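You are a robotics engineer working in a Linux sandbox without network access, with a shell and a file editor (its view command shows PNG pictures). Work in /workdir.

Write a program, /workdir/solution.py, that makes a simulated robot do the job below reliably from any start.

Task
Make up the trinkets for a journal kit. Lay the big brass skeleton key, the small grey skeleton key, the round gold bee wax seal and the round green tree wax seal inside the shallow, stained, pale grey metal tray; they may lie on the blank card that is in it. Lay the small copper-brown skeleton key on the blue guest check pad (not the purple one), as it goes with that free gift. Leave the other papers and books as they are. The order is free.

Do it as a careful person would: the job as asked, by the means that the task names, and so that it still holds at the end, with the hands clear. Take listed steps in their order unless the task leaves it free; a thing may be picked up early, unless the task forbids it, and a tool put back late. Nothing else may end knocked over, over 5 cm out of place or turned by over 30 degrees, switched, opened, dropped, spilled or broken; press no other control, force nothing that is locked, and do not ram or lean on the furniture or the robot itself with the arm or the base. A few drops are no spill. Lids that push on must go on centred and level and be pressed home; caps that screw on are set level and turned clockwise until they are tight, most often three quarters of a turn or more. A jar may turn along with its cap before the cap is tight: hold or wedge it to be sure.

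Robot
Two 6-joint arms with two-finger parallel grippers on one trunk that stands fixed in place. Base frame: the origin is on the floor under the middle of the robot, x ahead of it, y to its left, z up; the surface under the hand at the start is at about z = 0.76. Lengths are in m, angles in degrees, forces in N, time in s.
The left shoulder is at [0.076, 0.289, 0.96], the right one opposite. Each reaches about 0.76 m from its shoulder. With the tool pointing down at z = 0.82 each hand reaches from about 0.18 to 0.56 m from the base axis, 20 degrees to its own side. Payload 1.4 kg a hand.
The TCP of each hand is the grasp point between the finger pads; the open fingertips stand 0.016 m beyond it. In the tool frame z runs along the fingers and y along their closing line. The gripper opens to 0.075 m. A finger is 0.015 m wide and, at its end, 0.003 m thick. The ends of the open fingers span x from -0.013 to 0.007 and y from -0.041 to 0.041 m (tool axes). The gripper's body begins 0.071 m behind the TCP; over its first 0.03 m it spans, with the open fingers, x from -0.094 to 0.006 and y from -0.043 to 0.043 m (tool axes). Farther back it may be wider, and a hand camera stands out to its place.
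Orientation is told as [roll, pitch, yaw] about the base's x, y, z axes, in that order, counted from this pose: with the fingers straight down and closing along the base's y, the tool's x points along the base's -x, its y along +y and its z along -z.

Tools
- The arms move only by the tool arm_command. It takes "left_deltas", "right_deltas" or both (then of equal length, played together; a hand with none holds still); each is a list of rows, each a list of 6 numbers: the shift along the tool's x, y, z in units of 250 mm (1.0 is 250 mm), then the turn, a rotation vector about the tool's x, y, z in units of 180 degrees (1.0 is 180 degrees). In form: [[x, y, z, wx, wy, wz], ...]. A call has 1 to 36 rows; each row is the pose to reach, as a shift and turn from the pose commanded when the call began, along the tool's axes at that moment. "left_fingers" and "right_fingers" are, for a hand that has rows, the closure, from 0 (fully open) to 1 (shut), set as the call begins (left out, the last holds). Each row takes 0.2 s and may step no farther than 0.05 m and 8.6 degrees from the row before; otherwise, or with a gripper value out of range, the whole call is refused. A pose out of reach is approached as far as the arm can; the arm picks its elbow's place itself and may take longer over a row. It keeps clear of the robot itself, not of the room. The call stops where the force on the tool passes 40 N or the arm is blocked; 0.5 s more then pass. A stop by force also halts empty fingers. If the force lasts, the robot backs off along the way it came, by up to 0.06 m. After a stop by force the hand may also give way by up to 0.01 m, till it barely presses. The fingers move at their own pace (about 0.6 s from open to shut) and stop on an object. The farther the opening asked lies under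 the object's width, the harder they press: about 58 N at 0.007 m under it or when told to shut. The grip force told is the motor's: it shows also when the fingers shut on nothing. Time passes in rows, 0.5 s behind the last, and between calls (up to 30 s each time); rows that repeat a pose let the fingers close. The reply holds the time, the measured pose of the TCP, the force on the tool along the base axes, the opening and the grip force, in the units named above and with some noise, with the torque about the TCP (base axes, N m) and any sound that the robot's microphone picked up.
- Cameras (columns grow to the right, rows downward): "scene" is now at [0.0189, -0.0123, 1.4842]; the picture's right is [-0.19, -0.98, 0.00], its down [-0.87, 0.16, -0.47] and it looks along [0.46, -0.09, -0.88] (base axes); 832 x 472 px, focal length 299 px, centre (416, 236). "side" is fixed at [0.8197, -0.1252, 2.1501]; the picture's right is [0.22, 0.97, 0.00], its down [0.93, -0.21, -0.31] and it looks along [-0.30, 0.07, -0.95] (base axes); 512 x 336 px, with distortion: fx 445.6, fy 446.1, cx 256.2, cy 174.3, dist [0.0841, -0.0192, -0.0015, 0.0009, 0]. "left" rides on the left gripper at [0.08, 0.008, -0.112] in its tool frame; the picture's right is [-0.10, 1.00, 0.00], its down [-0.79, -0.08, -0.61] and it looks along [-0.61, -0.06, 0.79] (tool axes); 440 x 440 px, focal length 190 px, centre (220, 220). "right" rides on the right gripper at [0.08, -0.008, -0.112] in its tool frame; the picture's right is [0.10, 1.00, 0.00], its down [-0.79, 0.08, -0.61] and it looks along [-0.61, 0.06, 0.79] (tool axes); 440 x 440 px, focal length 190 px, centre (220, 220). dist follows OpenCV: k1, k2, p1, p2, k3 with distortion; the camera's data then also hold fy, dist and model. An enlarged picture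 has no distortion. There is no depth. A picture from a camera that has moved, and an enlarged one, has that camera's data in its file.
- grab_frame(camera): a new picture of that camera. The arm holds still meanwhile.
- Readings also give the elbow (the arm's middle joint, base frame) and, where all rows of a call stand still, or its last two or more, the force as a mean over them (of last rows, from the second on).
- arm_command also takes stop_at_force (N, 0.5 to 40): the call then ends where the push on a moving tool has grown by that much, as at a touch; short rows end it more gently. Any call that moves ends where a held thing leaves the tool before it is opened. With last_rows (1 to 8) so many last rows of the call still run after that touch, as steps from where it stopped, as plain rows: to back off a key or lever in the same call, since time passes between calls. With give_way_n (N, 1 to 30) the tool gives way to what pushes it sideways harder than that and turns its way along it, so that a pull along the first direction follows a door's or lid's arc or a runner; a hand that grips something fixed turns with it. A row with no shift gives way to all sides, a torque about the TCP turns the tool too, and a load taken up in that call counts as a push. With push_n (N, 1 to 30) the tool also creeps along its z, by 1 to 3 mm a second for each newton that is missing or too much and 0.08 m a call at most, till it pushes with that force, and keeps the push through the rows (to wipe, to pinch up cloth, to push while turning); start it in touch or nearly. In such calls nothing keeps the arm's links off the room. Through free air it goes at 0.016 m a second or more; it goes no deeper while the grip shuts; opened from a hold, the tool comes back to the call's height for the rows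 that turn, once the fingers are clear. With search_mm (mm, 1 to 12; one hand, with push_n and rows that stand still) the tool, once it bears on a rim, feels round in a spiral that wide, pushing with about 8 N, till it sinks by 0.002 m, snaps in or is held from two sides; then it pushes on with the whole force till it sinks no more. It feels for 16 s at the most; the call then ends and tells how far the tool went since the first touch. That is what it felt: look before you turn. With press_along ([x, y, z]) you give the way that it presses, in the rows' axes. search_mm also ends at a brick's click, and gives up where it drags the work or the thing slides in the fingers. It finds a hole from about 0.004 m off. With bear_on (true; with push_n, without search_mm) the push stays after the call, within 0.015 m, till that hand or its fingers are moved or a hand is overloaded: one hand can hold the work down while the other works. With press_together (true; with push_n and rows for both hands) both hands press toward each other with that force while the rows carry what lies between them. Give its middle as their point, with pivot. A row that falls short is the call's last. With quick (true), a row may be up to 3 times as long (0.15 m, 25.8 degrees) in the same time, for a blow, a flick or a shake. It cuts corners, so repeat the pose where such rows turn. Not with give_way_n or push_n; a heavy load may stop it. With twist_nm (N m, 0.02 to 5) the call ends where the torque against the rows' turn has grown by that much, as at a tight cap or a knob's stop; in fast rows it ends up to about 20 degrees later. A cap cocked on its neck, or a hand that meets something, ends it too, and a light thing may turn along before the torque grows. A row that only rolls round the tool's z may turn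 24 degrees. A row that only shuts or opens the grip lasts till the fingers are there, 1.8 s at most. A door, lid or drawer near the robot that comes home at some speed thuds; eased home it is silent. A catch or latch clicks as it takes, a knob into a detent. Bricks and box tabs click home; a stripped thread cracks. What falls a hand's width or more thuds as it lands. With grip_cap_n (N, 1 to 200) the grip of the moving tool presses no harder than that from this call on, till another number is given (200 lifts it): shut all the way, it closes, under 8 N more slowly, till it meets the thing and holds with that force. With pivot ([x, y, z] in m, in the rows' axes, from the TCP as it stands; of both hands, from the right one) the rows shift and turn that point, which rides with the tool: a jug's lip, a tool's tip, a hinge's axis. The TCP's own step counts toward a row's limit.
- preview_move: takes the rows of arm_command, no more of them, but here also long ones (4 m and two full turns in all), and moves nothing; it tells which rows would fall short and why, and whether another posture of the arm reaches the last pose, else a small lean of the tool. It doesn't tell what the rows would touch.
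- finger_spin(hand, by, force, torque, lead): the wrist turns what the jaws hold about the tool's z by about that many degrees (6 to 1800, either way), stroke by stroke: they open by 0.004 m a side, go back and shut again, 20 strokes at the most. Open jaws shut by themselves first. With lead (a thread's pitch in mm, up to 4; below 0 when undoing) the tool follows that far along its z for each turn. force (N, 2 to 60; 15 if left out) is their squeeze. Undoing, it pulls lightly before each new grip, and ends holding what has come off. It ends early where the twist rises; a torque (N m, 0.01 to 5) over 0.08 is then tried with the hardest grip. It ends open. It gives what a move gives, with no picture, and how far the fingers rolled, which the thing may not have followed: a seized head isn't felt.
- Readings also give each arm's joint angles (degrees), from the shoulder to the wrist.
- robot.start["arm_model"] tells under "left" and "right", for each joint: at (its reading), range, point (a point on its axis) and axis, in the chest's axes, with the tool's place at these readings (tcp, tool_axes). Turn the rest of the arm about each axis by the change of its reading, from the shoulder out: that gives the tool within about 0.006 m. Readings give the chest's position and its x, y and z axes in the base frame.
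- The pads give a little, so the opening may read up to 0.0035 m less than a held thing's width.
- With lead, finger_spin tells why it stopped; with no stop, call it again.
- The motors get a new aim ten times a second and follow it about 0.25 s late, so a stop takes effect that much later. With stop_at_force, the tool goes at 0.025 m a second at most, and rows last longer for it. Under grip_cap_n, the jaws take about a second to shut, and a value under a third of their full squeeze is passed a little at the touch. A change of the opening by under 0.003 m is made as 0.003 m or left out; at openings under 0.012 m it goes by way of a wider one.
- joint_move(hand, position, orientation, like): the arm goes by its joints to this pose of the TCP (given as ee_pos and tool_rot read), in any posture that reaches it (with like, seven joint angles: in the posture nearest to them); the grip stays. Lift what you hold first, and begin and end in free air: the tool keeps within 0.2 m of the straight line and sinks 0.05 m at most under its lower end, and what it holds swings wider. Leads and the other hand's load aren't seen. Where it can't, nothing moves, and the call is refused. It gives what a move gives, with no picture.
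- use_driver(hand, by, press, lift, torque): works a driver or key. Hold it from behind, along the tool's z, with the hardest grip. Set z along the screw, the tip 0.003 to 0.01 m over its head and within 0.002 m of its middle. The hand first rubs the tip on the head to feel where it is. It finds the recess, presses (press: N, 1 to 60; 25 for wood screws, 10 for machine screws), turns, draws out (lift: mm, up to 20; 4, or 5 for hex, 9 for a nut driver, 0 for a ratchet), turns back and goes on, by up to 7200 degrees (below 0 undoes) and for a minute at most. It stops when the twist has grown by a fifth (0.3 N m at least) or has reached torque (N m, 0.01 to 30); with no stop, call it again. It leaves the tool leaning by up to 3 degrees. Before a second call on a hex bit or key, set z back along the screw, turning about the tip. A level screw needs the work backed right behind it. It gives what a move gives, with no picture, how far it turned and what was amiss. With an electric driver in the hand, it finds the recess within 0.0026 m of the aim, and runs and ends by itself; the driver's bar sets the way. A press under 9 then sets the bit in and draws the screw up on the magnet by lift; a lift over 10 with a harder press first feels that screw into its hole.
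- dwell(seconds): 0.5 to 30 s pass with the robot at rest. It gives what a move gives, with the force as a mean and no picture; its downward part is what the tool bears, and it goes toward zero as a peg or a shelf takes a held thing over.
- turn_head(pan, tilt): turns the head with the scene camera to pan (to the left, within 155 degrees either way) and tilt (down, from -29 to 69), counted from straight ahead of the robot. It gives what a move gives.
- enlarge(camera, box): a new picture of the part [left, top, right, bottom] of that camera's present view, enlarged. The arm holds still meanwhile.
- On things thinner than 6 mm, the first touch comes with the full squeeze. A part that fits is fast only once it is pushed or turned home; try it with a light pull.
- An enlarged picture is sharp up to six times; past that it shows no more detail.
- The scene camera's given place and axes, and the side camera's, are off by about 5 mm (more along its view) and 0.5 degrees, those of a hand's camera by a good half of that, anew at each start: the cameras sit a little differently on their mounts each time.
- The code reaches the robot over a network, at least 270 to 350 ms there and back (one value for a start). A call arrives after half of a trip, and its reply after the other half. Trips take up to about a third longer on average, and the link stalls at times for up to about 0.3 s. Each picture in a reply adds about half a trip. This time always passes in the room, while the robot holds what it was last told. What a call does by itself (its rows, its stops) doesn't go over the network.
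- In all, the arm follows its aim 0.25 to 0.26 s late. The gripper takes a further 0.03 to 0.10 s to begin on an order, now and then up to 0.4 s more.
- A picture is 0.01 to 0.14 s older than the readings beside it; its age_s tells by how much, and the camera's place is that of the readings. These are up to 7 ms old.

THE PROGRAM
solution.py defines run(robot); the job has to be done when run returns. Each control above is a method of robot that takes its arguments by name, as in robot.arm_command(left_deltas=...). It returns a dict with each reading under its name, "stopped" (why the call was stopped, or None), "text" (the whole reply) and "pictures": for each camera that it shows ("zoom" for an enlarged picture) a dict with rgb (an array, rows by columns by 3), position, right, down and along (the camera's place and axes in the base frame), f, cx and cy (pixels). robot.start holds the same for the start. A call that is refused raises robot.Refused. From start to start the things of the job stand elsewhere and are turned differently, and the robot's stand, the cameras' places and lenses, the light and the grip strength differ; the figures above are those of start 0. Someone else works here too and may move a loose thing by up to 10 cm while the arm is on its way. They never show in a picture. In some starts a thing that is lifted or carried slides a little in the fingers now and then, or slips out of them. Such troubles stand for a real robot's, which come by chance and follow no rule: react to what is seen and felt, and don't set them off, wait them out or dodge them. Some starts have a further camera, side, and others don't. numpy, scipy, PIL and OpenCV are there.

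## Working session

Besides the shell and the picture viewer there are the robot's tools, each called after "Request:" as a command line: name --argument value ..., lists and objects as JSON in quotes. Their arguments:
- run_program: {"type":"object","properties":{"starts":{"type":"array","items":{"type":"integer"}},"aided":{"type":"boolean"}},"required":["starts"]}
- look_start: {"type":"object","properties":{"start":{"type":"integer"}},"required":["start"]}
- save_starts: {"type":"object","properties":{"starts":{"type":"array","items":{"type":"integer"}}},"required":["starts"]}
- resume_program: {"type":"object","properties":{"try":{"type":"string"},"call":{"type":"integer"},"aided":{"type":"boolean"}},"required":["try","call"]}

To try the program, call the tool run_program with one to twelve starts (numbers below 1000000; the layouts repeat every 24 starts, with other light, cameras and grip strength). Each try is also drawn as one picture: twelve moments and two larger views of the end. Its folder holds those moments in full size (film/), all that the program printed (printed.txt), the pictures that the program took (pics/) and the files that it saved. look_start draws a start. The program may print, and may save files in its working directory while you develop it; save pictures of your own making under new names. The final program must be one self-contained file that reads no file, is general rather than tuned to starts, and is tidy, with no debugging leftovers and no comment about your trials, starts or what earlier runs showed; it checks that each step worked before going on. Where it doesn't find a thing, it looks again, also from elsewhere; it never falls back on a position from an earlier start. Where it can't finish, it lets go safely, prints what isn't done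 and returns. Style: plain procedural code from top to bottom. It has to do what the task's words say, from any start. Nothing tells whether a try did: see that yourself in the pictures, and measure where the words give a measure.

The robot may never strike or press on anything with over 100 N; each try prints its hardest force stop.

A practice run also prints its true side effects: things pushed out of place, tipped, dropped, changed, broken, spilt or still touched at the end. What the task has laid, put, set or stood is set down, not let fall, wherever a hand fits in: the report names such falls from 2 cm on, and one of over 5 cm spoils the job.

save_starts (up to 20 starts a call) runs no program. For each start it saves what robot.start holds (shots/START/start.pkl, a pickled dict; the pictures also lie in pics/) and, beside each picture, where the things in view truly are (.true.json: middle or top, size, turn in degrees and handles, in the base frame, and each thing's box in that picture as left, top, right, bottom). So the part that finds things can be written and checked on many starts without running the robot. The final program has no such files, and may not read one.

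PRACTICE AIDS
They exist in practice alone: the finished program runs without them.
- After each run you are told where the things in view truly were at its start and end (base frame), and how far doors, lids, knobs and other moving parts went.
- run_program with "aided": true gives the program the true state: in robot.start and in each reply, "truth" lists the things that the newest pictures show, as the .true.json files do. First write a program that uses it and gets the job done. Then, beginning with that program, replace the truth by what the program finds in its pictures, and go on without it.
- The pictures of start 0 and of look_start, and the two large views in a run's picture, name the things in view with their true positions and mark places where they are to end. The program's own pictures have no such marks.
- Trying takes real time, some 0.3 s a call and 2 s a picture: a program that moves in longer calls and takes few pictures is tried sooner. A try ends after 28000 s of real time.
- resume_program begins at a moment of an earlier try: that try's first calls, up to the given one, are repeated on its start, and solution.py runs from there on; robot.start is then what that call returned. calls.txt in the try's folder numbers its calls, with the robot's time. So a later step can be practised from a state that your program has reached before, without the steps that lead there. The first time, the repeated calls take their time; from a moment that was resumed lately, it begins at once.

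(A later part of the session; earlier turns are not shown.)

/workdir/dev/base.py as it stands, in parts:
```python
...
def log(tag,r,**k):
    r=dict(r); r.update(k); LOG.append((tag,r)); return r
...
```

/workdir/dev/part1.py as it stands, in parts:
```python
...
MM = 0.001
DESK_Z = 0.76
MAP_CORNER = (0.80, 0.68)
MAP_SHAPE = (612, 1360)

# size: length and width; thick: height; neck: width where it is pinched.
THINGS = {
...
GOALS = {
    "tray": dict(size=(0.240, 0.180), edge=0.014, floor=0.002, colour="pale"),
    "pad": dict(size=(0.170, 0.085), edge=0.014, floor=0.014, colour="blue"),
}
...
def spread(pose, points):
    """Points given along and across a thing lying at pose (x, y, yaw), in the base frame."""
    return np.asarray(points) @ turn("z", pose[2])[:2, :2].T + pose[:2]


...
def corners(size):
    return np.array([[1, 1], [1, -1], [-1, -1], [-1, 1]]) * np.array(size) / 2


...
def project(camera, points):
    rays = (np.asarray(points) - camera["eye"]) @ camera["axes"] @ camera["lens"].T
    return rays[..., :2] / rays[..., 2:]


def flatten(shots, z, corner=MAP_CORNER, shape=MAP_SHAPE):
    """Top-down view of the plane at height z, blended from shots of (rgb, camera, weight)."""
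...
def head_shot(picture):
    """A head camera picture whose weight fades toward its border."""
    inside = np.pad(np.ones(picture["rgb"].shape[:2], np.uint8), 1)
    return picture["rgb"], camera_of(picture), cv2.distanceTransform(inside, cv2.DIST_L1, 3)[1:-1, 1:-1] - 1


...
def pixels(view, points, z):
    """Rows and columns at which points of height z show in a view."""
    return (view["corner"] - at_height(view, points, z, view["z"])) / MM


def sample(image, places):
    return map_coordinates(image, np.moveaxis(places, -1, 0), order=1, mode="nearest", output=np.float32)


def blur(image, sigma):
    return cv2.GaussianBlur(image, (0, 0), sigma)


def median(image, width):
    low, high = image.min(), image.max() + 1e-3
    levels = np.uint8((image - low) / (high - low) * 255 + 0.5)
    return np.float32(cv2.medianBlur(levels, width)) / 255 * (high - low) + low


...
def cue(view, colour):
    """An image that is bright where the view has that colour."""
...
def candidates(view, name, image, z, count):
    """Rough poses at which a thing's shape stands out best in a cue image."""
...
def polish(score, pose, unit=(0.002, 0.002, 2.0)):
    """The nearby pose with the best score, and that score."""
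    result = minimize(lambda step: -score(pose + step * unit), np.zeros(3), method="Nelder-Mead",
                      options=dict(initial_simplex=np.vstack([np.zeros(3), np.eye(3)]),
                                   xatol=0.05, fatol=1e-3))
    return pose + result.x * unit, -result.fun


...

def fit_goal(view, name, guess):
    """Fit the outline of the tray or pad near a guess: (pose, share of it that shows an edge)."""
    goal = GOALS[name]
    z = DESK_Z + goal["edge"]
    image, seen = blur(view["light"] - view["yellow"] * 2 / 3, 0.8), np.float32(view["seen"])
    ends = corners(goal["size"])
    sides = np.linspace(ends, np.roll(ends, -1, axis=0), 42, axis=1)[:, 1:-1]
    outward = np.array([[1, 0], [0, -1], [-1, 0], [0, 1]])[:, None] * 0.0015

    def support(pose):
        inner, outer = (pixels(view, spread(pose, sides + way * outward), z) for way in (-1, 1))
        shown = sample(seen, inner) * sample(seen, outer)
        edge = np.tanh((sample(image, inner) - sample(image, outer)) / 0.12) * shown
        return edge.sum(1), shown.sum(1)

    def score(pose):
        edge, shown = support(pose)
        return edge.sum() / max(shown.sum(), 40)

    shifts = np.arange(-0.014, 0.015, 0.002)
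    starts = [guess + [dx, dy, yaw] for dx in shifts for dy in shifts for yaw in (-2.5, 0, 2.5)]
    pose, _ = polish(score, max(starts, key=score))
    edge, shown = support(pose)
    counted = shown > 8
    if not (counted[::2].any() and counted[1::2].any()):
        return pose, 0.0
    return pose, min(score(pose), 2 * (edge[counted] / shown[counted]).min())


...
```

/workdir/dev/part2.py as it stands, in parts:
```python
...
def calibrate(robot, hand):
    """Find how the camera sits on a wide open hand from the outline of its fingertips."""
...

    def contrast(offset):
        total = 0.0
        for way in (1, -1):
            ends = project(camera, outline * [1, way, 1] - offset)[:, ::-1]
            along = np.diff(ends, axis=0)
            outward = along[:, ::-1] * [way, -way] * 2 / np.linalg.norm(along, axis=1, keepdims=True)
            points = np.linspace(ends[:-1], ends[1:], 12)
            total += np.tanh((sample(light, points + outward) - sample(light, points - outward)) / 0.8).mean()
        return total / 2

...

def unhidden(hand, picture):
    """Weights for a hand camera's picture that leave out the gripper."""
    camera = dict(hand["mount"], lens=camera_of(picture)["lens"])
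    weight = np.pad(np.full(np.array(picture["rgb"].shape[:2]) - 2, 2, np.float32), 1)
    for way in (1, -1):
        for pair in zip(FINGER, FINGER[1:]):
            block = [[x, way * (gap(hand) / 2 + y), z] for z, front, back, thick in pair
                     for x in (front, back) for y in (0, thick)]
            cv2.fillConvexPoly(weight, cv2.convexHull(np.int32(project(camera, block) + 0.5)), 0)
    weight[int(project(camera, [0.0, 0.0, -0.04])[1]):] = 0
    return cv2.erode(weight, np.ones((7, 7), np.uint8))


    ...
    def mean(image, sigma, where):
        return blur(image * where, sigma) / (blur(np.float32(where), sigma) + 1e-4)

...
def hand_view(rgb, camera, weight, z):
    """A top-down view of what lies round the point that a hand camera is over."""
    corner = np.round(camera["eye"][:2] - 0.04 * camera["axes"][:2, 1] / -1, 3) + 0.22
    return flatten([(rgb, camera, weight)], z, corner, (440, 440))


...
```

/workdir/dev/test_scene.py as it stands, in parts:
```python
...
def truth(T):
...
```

View /tmp/a.png

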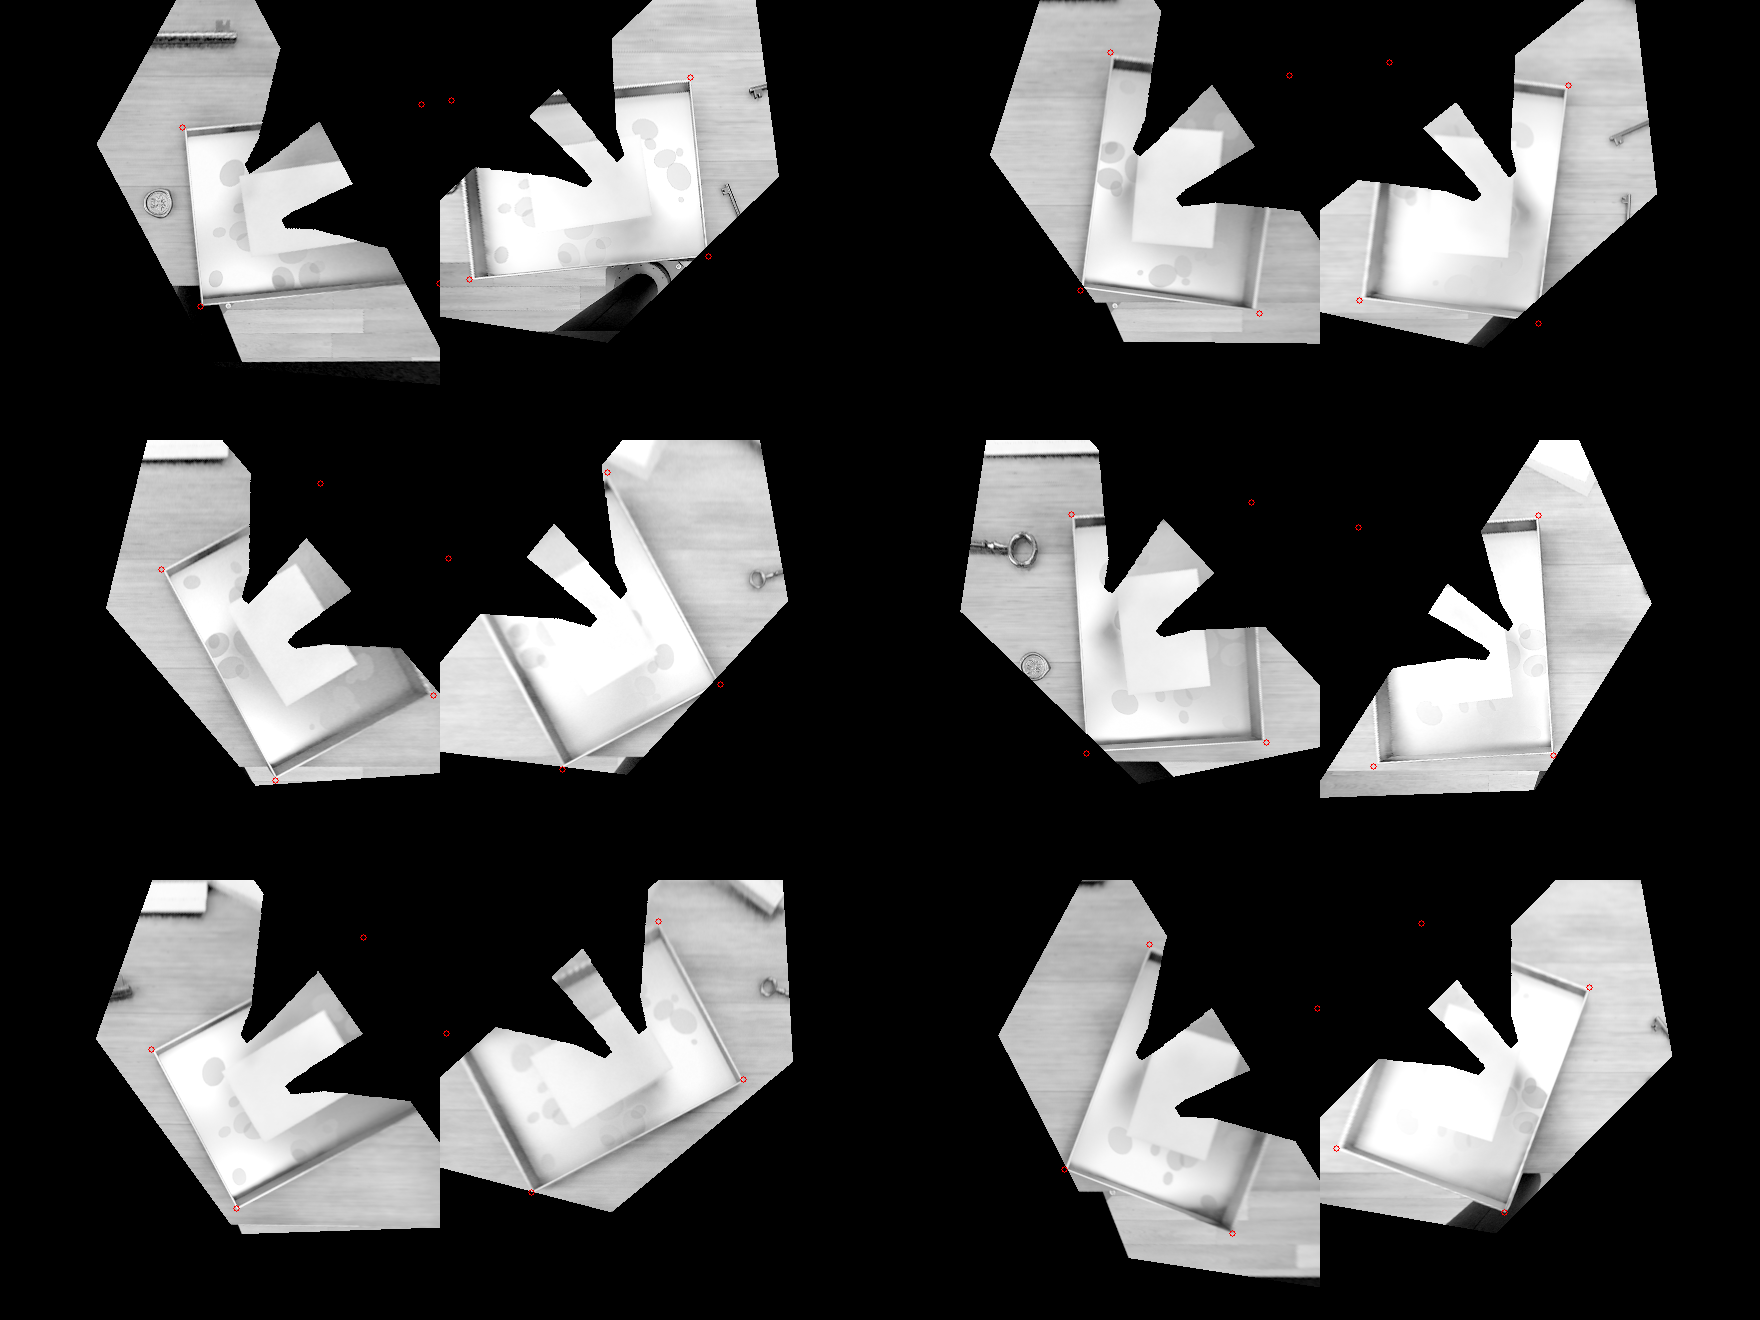

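View /tmp/b.png

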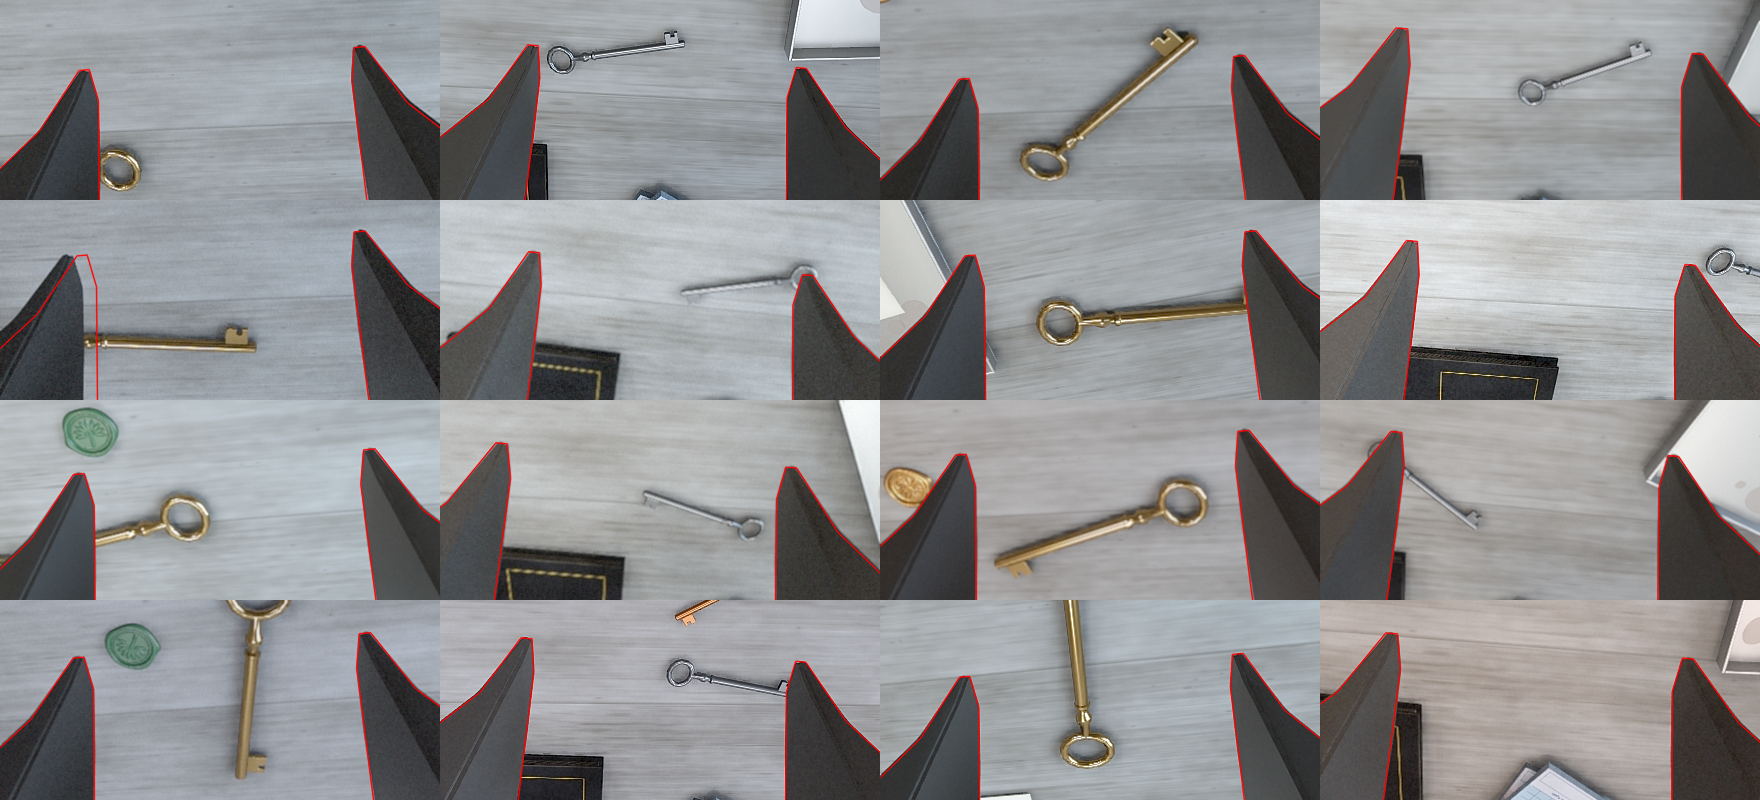

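```bash
cd /workdir/dev; cat > /tmp/t2.py <<'E'
import sys,pickle,time,glob
sys.path.insert(0,'.')
exec(open('part1.py').read()+open('part2.py').read())
np.set_printoptions(precision=2,suppress=True,linewidth=250)
V=pickle.load(open('/tmp/V.pkl','rb'))
def fit_goal2(view, name, guess):
    goal = GOALS[name]
    z = DESK_Z + goal["edge"]
    image, seen = blur(view["light"] - view["yellow"] * 2 / 3, 0.8), np.float32(view["seen"])
    ends = corners(np.array(goal["size"])-0.003)
    sides = np.linspace(ends, np.roll(ends, -1, axis=0), 42, axis=1)[:, 1:-1]
    outward = np.array([[1, 0], [0, -1], [-1, 0], [0, 1]])[:, None] * 0.003
    def support(pose):
        places = pixels(view, spread(pose, sides + np.array([-1,0,1])[:,None,None,None] * outward), z)
        shown = sample(seen, places).prod(0)
        inner,rim,outer=sample(image,places)
        step=rim-outer
        if name=='tray': step=np.maximum(step,rim-inner)
        edge = np.tanh(step / SC) * shown
        return edge.sum(1), shown.sum(1)
    def score(pose):
        edge, shown = support(pose)
        return edge.sum() / max(shown.sum(), 40)
    shifts = np.arange(-0.014, 0.015, 0.002)
    starts = [guess + [dx, dy, yaw] for dx in shifts for dy in shifts for yaw in (-2.5, 0, 2.5)]
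    pose, _ = polish(score, max(starts, key=score))
    edge, shown = support(pose)
    counted = shown > 8
    if not (counted[::2].any() and counted[1::2].any()):
        return pose, 0.0
    return pose, min(score(pose), 2 * (edge[counted] / shown[counted]).min())
rng=np.random.default_rng(0)
for SC in (0.12,0.2):
  for kind in('head','hand'):
    for n in GOALS:
        A=[]
        for k,m,v,g in V:
            if (k,m)!=(kind,n): continue
            p,s=fit_goal2(v,n,g); f=0
            for _ in range(4):
                a=rng.uniform(0,6.3);d=rng.uniform(0.03,0.1)
                f=max(f,fit_goal2(v,n,g+[d*np.cos(a),d*np.sin(a),rng.uniform(-12,12)])[1])
            u=np.mgrid[-0.05:0.05:0.005,-0.025:0.025:0.005].reshape(2,-1).T
            pl=pixels(v,spread(g,u),0.774); ok=sample(np.float32(v['seen']),pl)>0.99
            A.append([s,f,np.linalg.norm((p-g)[:2])*1000]+([np.median(sample(v[c],pl[ok]))-np.median(v[c][v['seen']]) for c in('red','yellow')] if n=='pad' else []))
        print(SC,kind,n);print(np.array(A).T)
E
python /tmp/t2.py
```

```text
0.12 head tray
[[1.   1.   1.   1.   1.   1.   1.   0.99]
 [0.35 0.37 0.35 0.33 0.37 0.87 0.29 0.29]
 [0.2  0.1  0.09 0.11 0.25 0.54 0.17 0.13]]
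0.12 head pad
[[ 0.97  0.97  0.95  0.94  0.96  0.97  0.94  0.98]
 [ 0.26  0.2   0.14  0.57  0.27  0.34  0.58  0.18]
 [ 0.38  0.1   0.    0.07  0.39  0.15  0.27  0.07]
 [-0.2  -0.21 -0.2  -0.2  -0.2  -0.2  -0.2  -0.21]
 [-0.25 -0.25 -0.24 -0.25 -0.25 -0.25 -0.23 -0.26]]
0.12 hand tray
[[1.   0.99 0.43 0.98 1.   1.   1.   0.91 1.   1.   0.99 1.   1.   1.   0.99 1.  ]
 [0.47 0.5  0.42 0.83 0.75 0.26 0.42 0.52 0.36 0.53 0.37 0.53 0.62 0.76 0.65 0.51]
 [0.9  0.59 9.75 1.16 0.82 1.29 1.24 2.21 1.17 1.56 1.43 0.39 1.04 1.19 4.66 2.34]]
0.12 hand pad
[[ 0.9   0.89  0.86  0.88  0.94  0.93  0.92  0.95]
 [ 0.55  0.14  0.19  0.11  0.35  0.43  0.3   0.58]
 [ 1.05  0.91  0.7   0.65  1.68  1.16  1.58  0.78]
 [-0.21 -0.21 -0.21 -0.22 -0.21 -0.2  -0.21 -0.2 ]
 [-0.2  -0.24 -0.24 -0.19 -0.25 -0.24 -0.23 -0.24]]
0.2 head tray
[[0.99 0.98 0.99 0.99 0.99 1.   0.99 0.96]
 [0.19 0.16 0.27 0.16 0.33 0.33 0.25 0.26]
 [0.23 0.11 0.04 0.17 0.25 0.46 0.14 0.23]]
0.2 head pad
[[ 0.92  0.92  0.88  0.89  0.91  0.92  0.9   0.94]
 [ 0.52  0.06  0.16  0.19  0.04  0.08  0.44  0.18]
 [ 0.07  0.35  0.08  0.33  0.45  0.3   0.55  0.18]
 [-0.2  -0.21 -0.2  -0.2  -0.2  -0.2  -0.2  -0.21]
 [-0.25 -0.25 -0.24 -0.25 -0.25 -0.25 -0.23 -0.26]]
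0.2 hand tray
[[ 0.99  0.95 -0.01  0.92  0.99  0.99  0.98  0.8   0.99  0.99  0.92  0.98  0.99  0.99  0.96  0.99]
 [ 0.28  0.32  0.36  0.51  0.69  0.85  0.57  0.46  0.64  0.29  0.23  0.57  0.26  0.83  0.4   0.36]
 [ 0.89  0.47  1.66  1.14  0.92  1.4   1.14  2.    1.08  1.37  8.82  0.79  0.81  1.2   4.51  2.26]]
0.2 hand pad
[[ 0.82  0.81  0.79  0.81  0.88  0.86  0.85  0.9 ]
 [ 0.42  0.42  0.15  0.11  0.26  0.2   0.49  0.03]
 [ 0.9   0.71  0.45  0.45  1.56  0.87  1.45  0.85]
 [-0.21 -0.21 -0.21 -0.22 -0.21 -0.2  -0.21 -0.2 ]
 [-0.2  -0.24 -0.24 -0.19 -0.25 -0.24 -0.23 -0.24]]
```

```bash
cd /workdir/dev; python - <<'E'
s=open('part1.py').read()
i=s.index('def fit_goal(')
s=s[:i]+'''def outline_gauge(view, name):
    """A function of a pose of the tray or pad: per side, how much edge shows and how much is in view."""
    goal = GOALS[name]
    image, seen = blur(view["light"] - view["yellow"] * 2 / 3, 0.8), np.float32(view["seen"])
    ends = corners(np.array(goal["size"]) - 0.003)
    sides = np.linspace(ends, np.roll(ends, -1, axis=0), 42, axis=1)[:, 1:-1]
    outward = np.array([[1, 0], [0, -1], [-1, 0], [0, 1]])[:, None]

    def gauge(pose, grown=0.0):
        lines = [sides + outward * (grown + step) for step in (-0.003, 0.0, 0.003)]
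        places = pixels(view, spread(pose, lines), DESK_Z + goal["edge"])
        inner, rim, outer = sample(image, places)
        shown = sample(seen, places).prod(0)
        step = rim - (np.minimum(inner, outer) if name == "tray" else outer)
        return (np.tanh(step / 0.2) * shown).sum(1), shown.sum(1)

    return gauge


def outline_shows(gauge, pose):
    """Whether every side in view shows an edge, with a long and a short one among them."""
    edge, shown = np.array([gauge(pose, grown) for grown in np.arange(-5, 6) * MM]).transpose(1, 0, 2)
    counted = shown.min(0) > 8
    clear = (edge / np.maximum(shown, 1)).max(0) > 0.35
    return counted[::2].any() and counted[1::2].any() and clear[counted].all()


def find_goal(view, name):
    """The pose (x, y, yaw of the long side) of the tray or the pad, or None."""
    z = DESK_Z + GOALS[name]["edge"]
    gauge = outline_gauge(view, name)

    def score(pose):
        edge, shown = gauge(pose)
        return edge.sum() / max(shown.sum(), 80)

    shifts = np.arange(-0.014, 0.015, 0.002)
    for guess in candidates(view, name, cue(view, GOALS[name]["colour"]), z, 3):
        starts = [guess + [dx, dy, yaw] for dx in shifts for dy in shifts for yaw in (-2.5, 0, 2.5)]
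        pose, share = polish(score, max(starts, key=score))
        inside = pixels(view, spread(pose, np.mgrid[-5:6, -2:3].reshape(2, -1).T * 0.012), z)
        blue = np.median(sample(view["red"], inside)) < np.median(view["red"]) - 0.1
        note("goal", name, round(share, 2), blue, outline_shows(gauge, pose))  # DEV
        if share > 0.55 and outline_shows(gauge, pose) and blue == (name == "pad"):
            return pose
    return None
'''
open('part1.py','w').write(s)
s=open('part2.py').read()
old=s[s.index('    def contrast(offset):'):s.index('def unhidden')]
new='''    def contrast(offsets):
        total = 0.0
        for way in (1, -1):
            ends = project(camera, (outline * [1, way, 1])[:, None] - offsets)[..., ::-1]
            along = np.diff(ends, axis=0)
            outward = along[..., ::-1] * [way, -way] * 2 / np.linalg.norm(along, axis=-1, keepdims=True)
            points = np.linspace(ends[:-1], ends[1:], 12)
            step = sample(light, points + outward) - sample(light, points - outward)
            total += np.tanh(step / 0.8).mean((0, 1)) / 2
        return total

    offsets = np.mgrid[-12:12:0.6, -9:9:0.5, -12:16:2].reshape(3, -1).T * MM
    offset, score = polish(lambda offset: contrast(offset)[0], offsets[contrast(offsets).argmax()], unit=MM)
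    hand["mount"] = dict(eye=camera["eye"] + offset * (score > 0.3), axes=camera["axes"])
    note("cal", hand["side"], offset * 1000, round(score, 2))  # DEV


'''
s=s.replace(old,new).replace('''camera["eye"][:2] - 0.04 * camera["axes"][:2, 1] / -1, 3)''','''camera["eye"][:2] + 0.04 * camera["axes"][:2, 1], 3)''')
open('part2.py','w').write(s)
E
cat > /tmp/t3.py <<'E'
import sys,pickle,time,glob
sys.path.insert(0,'.')
exec(open('part1.py').read()+open('part2.py').read())
np.set_printoptions(precision=1,suppress=True,linewidth=250)
note=lambda *a:print(*a,end=' | ')
V=pickle.load(open('/tmp/V.pkl','rb'));rng=np.random.default_rng(0)
for n in GOALS:
    A=[]
    for k,m,v,g in V:
        if (k,m)!=('hand',n): continue
        G=outline_gauge(v,n);f=0
        for _ in range(50):
            a=rng.uniform(0,6.3);d=rng.uniform(0.02,0.1)
            f+=outline_shows(G,g+[d*np.cos(a),d*np.sin(a),rng.uniform(-12,12)])
        A.append([outline_shows(G,g),f])
    print(n,np.array(A).T)
class R:
    def enlarge(s,**k): return s.r
rb=R()
for f in sorted(glob.glob('../runs/005_*/log.pkl')+glob.glob('../runs/003_*/log.pkl')):
    L=pickle.load(open(f,'rb'));t=time.time()
    view=flatten([head_shot(r['pictures']['zoom']) for k,r in L if k=='zoom'],DESK_Z)
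    for n in GOALS: find_goal(view,n)
    if '005' in f:
      for i,(k,r) in enumerate(L):
        rb.r=r
        if k=='fing': calibrate(rb,dict(side=r['hand'],reply=L[i-1][1]))
    print(round(time.time()-t,1))
E
python /tmp/t3.py
```

```text
tray [[1 1 1 1 1 1 1 1 1 1 1 1 1 1 1 1]
 [0 1 0 0 1 0 1 1 1 0 0 0 0 0 0 0]]
pad [[1 1 1 1 1 1 1 1]
 [0 0 0 0 0 0 0 0]]
goal tray 0.98 False True | goal pad 0.89 True True | 1.6
goal tray 0.77 False False | goal tray 0.52 False False | goal tray 0.21 False False | goal pad 0.91 True True | 1.8
goal tray 0.81 False True | goal pad 0.89 True True | 1.4
goal tray 1.0 False True | goal pad 0.92 True True | 1.5
goal tray 0.99 False True | goal pad 0.92 True True | cal left [ 4.1 -0.4  1.4] 0.86 | cal right [ 4.2 -3.2 -2.2] 0.79 | 1.8
goal tray 0.98 False True | goal pad 0.92 True True | cal left [ 5.5 -0.1  3. ] 0.89 | cal right [-4.9 -1.6  7.3] 0.78 | 1.9
goal tray 0.87 False True | goal pad 0.88 True True | cal left [-4.6  1.7  6.5] 0.89 | cal right [ 5.6 -4.1  1.1] 0.74 | 1.8
goal tray 0.99 False True | goal pad 0.89 True True | cal left [-0.8 -2.7  1.4] 0.87 | cal right [ 2.2 -3.3  1.7] 0.78 | 1.8
goal tray 0.99 False True | goal pad 0.91 True True | cal left [ 0.6 -1.2  8.8] 0.88 | cal right [-0.9  3.3  7.2] 0.77 | 1.9
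goal tray 1.0 False True | goal pad 0.92 True True | cal left [-1.4 -1.1  2.2] 0.87 | cal right [-0.7  1.2 -0.5] 0.78 | 2.1
goal tray 0.99 False True | goal pad 0.9 True True | cal left [-1.9 -0.9  4.5] 0.89 | cal right [ 0.6 -1.4 -0.9] 0.8 | 1.9
goal tray 0.96 False True | goal pad 0.94 True True | cal left [5.9 0.4 1.7] 0.88 | cal right [-4.8 -0.3  8.1] 0.73 | 1.8
```

```bash
cd /workdir/dev; cat > /tmp/t4.py <<'E'
import sys,pickle,time,glob
sys.path.insert(0,'.')
exec(open('part1.py').read()+open('part2.py').read())
from test_scene import truth
np.set_printoptions(precision=2,suppress=True,linewidth=250)
note=lambda *a:print(*a,end=' | ')
ims=[]
for f in ['003_start1','003_start4','005_start2']:
    L=pickle.load(open(f'../runs/{f}/log.pkl','rb'));T=truth(L[0][1]['truth'])
    view=flatten([head_shot(r['pictures']['zoom']) for k,r in L if k=='zoom'],DESK_Z)
    im=cv2.cvtColor(np.uint8(np.clip((view['light']-3)*95,0,255))*view['seen'],cv2.COLOR_GRAY2BGR)
    gauge=outline_gauge(view,'tray')
    score=lambda p:gauge(p)[0].sum()/max(gauge(p)[1].sum(),80)
    g=candidates(view,'tray',cue(view,'pale'),0.774,1)[0]
    shifts = np.arange(-0.014, 0.015, 0.002)
    starts = [g + [dx, dy, yaw] for dx in shifts for dy in shifts for yaw in (-2.5, 0, 2.5)]
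    p,s=polish(score, max(starts, key=score)); print(g*[1000,1000,1],p*[1000,1000,1],T['tray']*[1000,1000,1],s,gauge(p))
    for P,c in((g,(255,0,0)),(p,(0,0,255))):
        for q in pixels(view,spread(P,corners((.24,.18))),0.774): cv2.circle(im,(int(q[1]),int(q[0])),3,c,1)
    ims.append(cv2.resize(im[250:,450:900],None,fx=1.3,fy=1.3))
cv2.imwrite('/tmp/a.png',np.hstack(ims))
E
python /tmp/t4.py
```

```text
[297.59 -31.38  18.  ] [293.06 -32.96  20.05] [ 280.  -39. -160.] 0.7659546732902527 (array([39.25, 39.03, 11.54, 32.73], dtype=float32), array([40., 40., 40., 40.], dtype=float32))
[327.02  32.36 156.  ] [317.07  35.2  155.85] [323.  31. -24.] 0.8148109316825867 (array([15.36, 37.62, 39.42, 37.97], dtype=float32), array([40., 40., 40., 40.], dtype=float32))
[361.34 -16.67  30.  ] [357.56 -13.79  28.16] [ 365.  -26. -152.] 0.8727998733520508 (array([38.61, 39.19, 39.65, 22.19], dtype=float32), array([40., 40., 40., 40.], dtype=float32))
```

View /tmp/a.png

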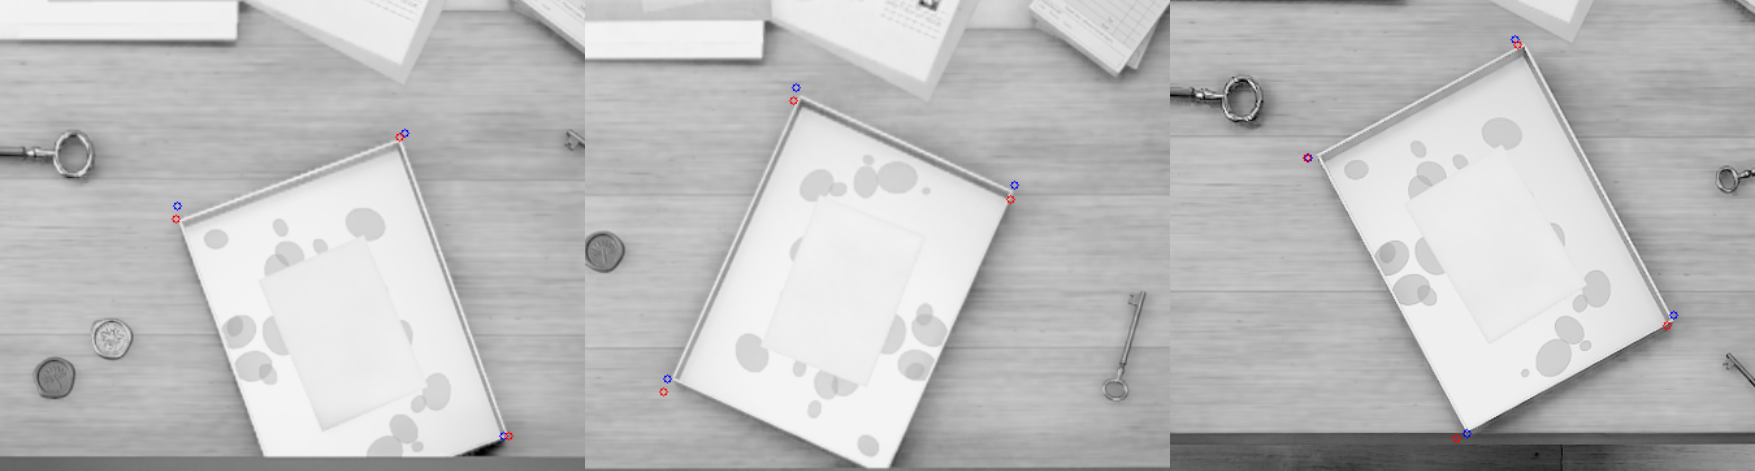

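```bash
cd /workdir/dev; python - <<'E'
s=open('part1.py').read()
i=s.index('def outline_gauge(')
s=s[:i]+'''def outline_gauge(view, name):
    """A function of a pose of the tray or pad: per side, how much edge shows and how much is in view.

    An edge is brighter than what lies outside it, or with either_way than one of its two sides.
    """
    goal = GOALS[name]
    image, seen = blur(view["light"] - view["yellow"] * 2 / 3, 0.8), np.float32(view["seen"])
    ends = corners(np.array(goal["size"]) - 0.003)
    sides = np.linspace(ends, np.roll(ends, -1, axis=0), 42, axis=1)[:, 1:-1]
    outward = np.array([[1, 0], [0, -1], [-1, 0], [0, 1]])[:, None]

    def gauge(pose, grown=0.0, either_way=False):
        lines = spread(pose, [sides + outward * (grown + step) for step in (-0.003, 0.0, 0.003)])
        places = pixels(view, lines, DESK_Z + goal["edge"])
        inner, rim, outer = sample(image, places)
        shown = sample(seen, places).prod(0) * (lines[1, ..., 0] > NEAR_X)
        step = rim - (np.minimum(inner, outer) if either_way else outer)
        return (np.tanh(step / 0.15) * shown).sum(1), shown.sum(1)

    return gauge


def outline_shows(view, name, pose):
    """Whether each side of the tray or pad that is in view, a long and a short one among them, is there."""
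    gauge = outline_gauge(view, name)
    edge, shown = np.stack([gauge(pose, grown, name == "tray") for grown in np.arange(-5, 6) * MM], axis=1)
    counted = shown.min(0) > 8
    clear = (edge / np.maximum(shown, 1)).max(0) > 0.4
    return counted[::2].any() and counted[1::2].any() and clear[counted].all()


def find_goal(view, name):
    """The pose (x, y, yaw of the long side) of the tray or the pad, or None."""
    z = DESK_Z + GOALS[name]["edge"]
    gauge = outline_gauge(view, name)

    def score(pose):
        edge, shown = gauge(pose)
        return edge.sum() / max(shown.sum(), 90)

    shifts = np.arange(-0.016, 0.017, 0.002)
    for guess in candidates(view, name, cue(view, GOALS[name]["colour"]), z, 3):
        starts = [guess + [dx, dy, yaw] for dx in shifts for dy in shifts for yaw in (-3, -1, 1, 3)]
        pose, share = polish(score, max(starts, key=score))
        inside = pixels(view, spread(pose, np.mgrid[-5:6, -2:3].reshape(2, -1).T * 0.012), z)
        blue = np.median(sample(view["red"], inside)) < np.median(view["red"]) - 0.1
        if share < 0.8: note("goal", name, round(share, 2), blue, outline_shows(view, name, pose))  # DEV
        if share > 0.55 and blue == (name == "pad") and outline_shows(view, name, pose):
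            return pose
    return None
'''
s=s.replace('''MAP_SHAPE = (612, 1360)
''','''MAP_SHAPE = (612, 1360)
NEAR_X = 0.205  # Nearer than this, the robot's stand hides the desk from the head.
''')
open('part1.py','w').write(s)
E
sed -i 's/G=outline_gauge(v,n);f=0/f=0/; s/outline_shows(G,/outline_shows(v,n,/; s/range(50)/range(15)/' /tmp/t3.py; sed -i "s/if '005' in f:/if 0:/; s/for n in GOALS: find_goal(view,n)/from test_scene import truth; T=truth(L[0][1]['truth']); [print(n,(find_goal(view,n)-T[n])[:2]*1000,end='') for n in GOALS]/" /tmp/t3.py; sed 's/share < 0.8/share < 8/' part1.py > /tmp/p1.py; sed -i "s#open('part1.py')#open('/tmp/p1.py')#" /tmp/t3.py; python /tmp/t3.py
```

```text
tray [[1 1 1 1 1 1 1 1 1 1 1 1 1 1 1 1]
 [0 0 0 0 0 0 0 0 0 0 0 0 0 0 0 0]]
pad [[1 1 1 1 1 1 1 1]
 [0 0 0 0 0 0 0 0]]
goal tray 0.98 False True | tray [4.6 1.8]goal pad 0.93 True True | pad [4.7 0.5]1.7
goal tray 0.99 False True | tray [5.8 3.8]goal pad 0.94 True True | pad [12.1  6.5]1.8
goal tray 0.88 False True | tray [2.1 0.6]goal pad 0.93 True True | pad [-3.6  5.9]1.6
goal tray 1.0 False True | tray [-0.4 -0.7]goal pad 0.94 True True | pad [-0.3 -0.6]1.7
goal tray 0.99 False True | tray [ 3.  -0.1]goal pad 0.95 True True | pad [1.5 2.7]1.6
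goal tray 0.99 False True | tray [-6.  2.]goal pad 0.95 True True | pad [-7.5  5. ]1.7
goal tray 0.99 False True | tray [-4.4  6.3]goal pad 0.91 True True | pad [-7.4 10.1]1.5
goal tray 0.99 False True | tray [-4.2 -3.8]goal pad 0.92 True True | pad [-3.8 -1.3]1.5
goal tray 0.99 False True | tray [5.1 1.8]goal pad 0.95 True True | pad [ 2.6 -0.5]1.3
goal tray 0.99 False True | tray [ 2.9 -0.9]goal pad 0.95 True True | pad [ 1.4 -0.7]1.3
goal tray 1.0 False True | tray [ 1.1 -5.7]goal pad 0.93 True True | pad [ 3.3 -2.7]1.5
goal tray 0.98 False True | tray [-3.6 -2.7]goal pad 0.97 True True | pad [-2.7 -1.9]1.4
```

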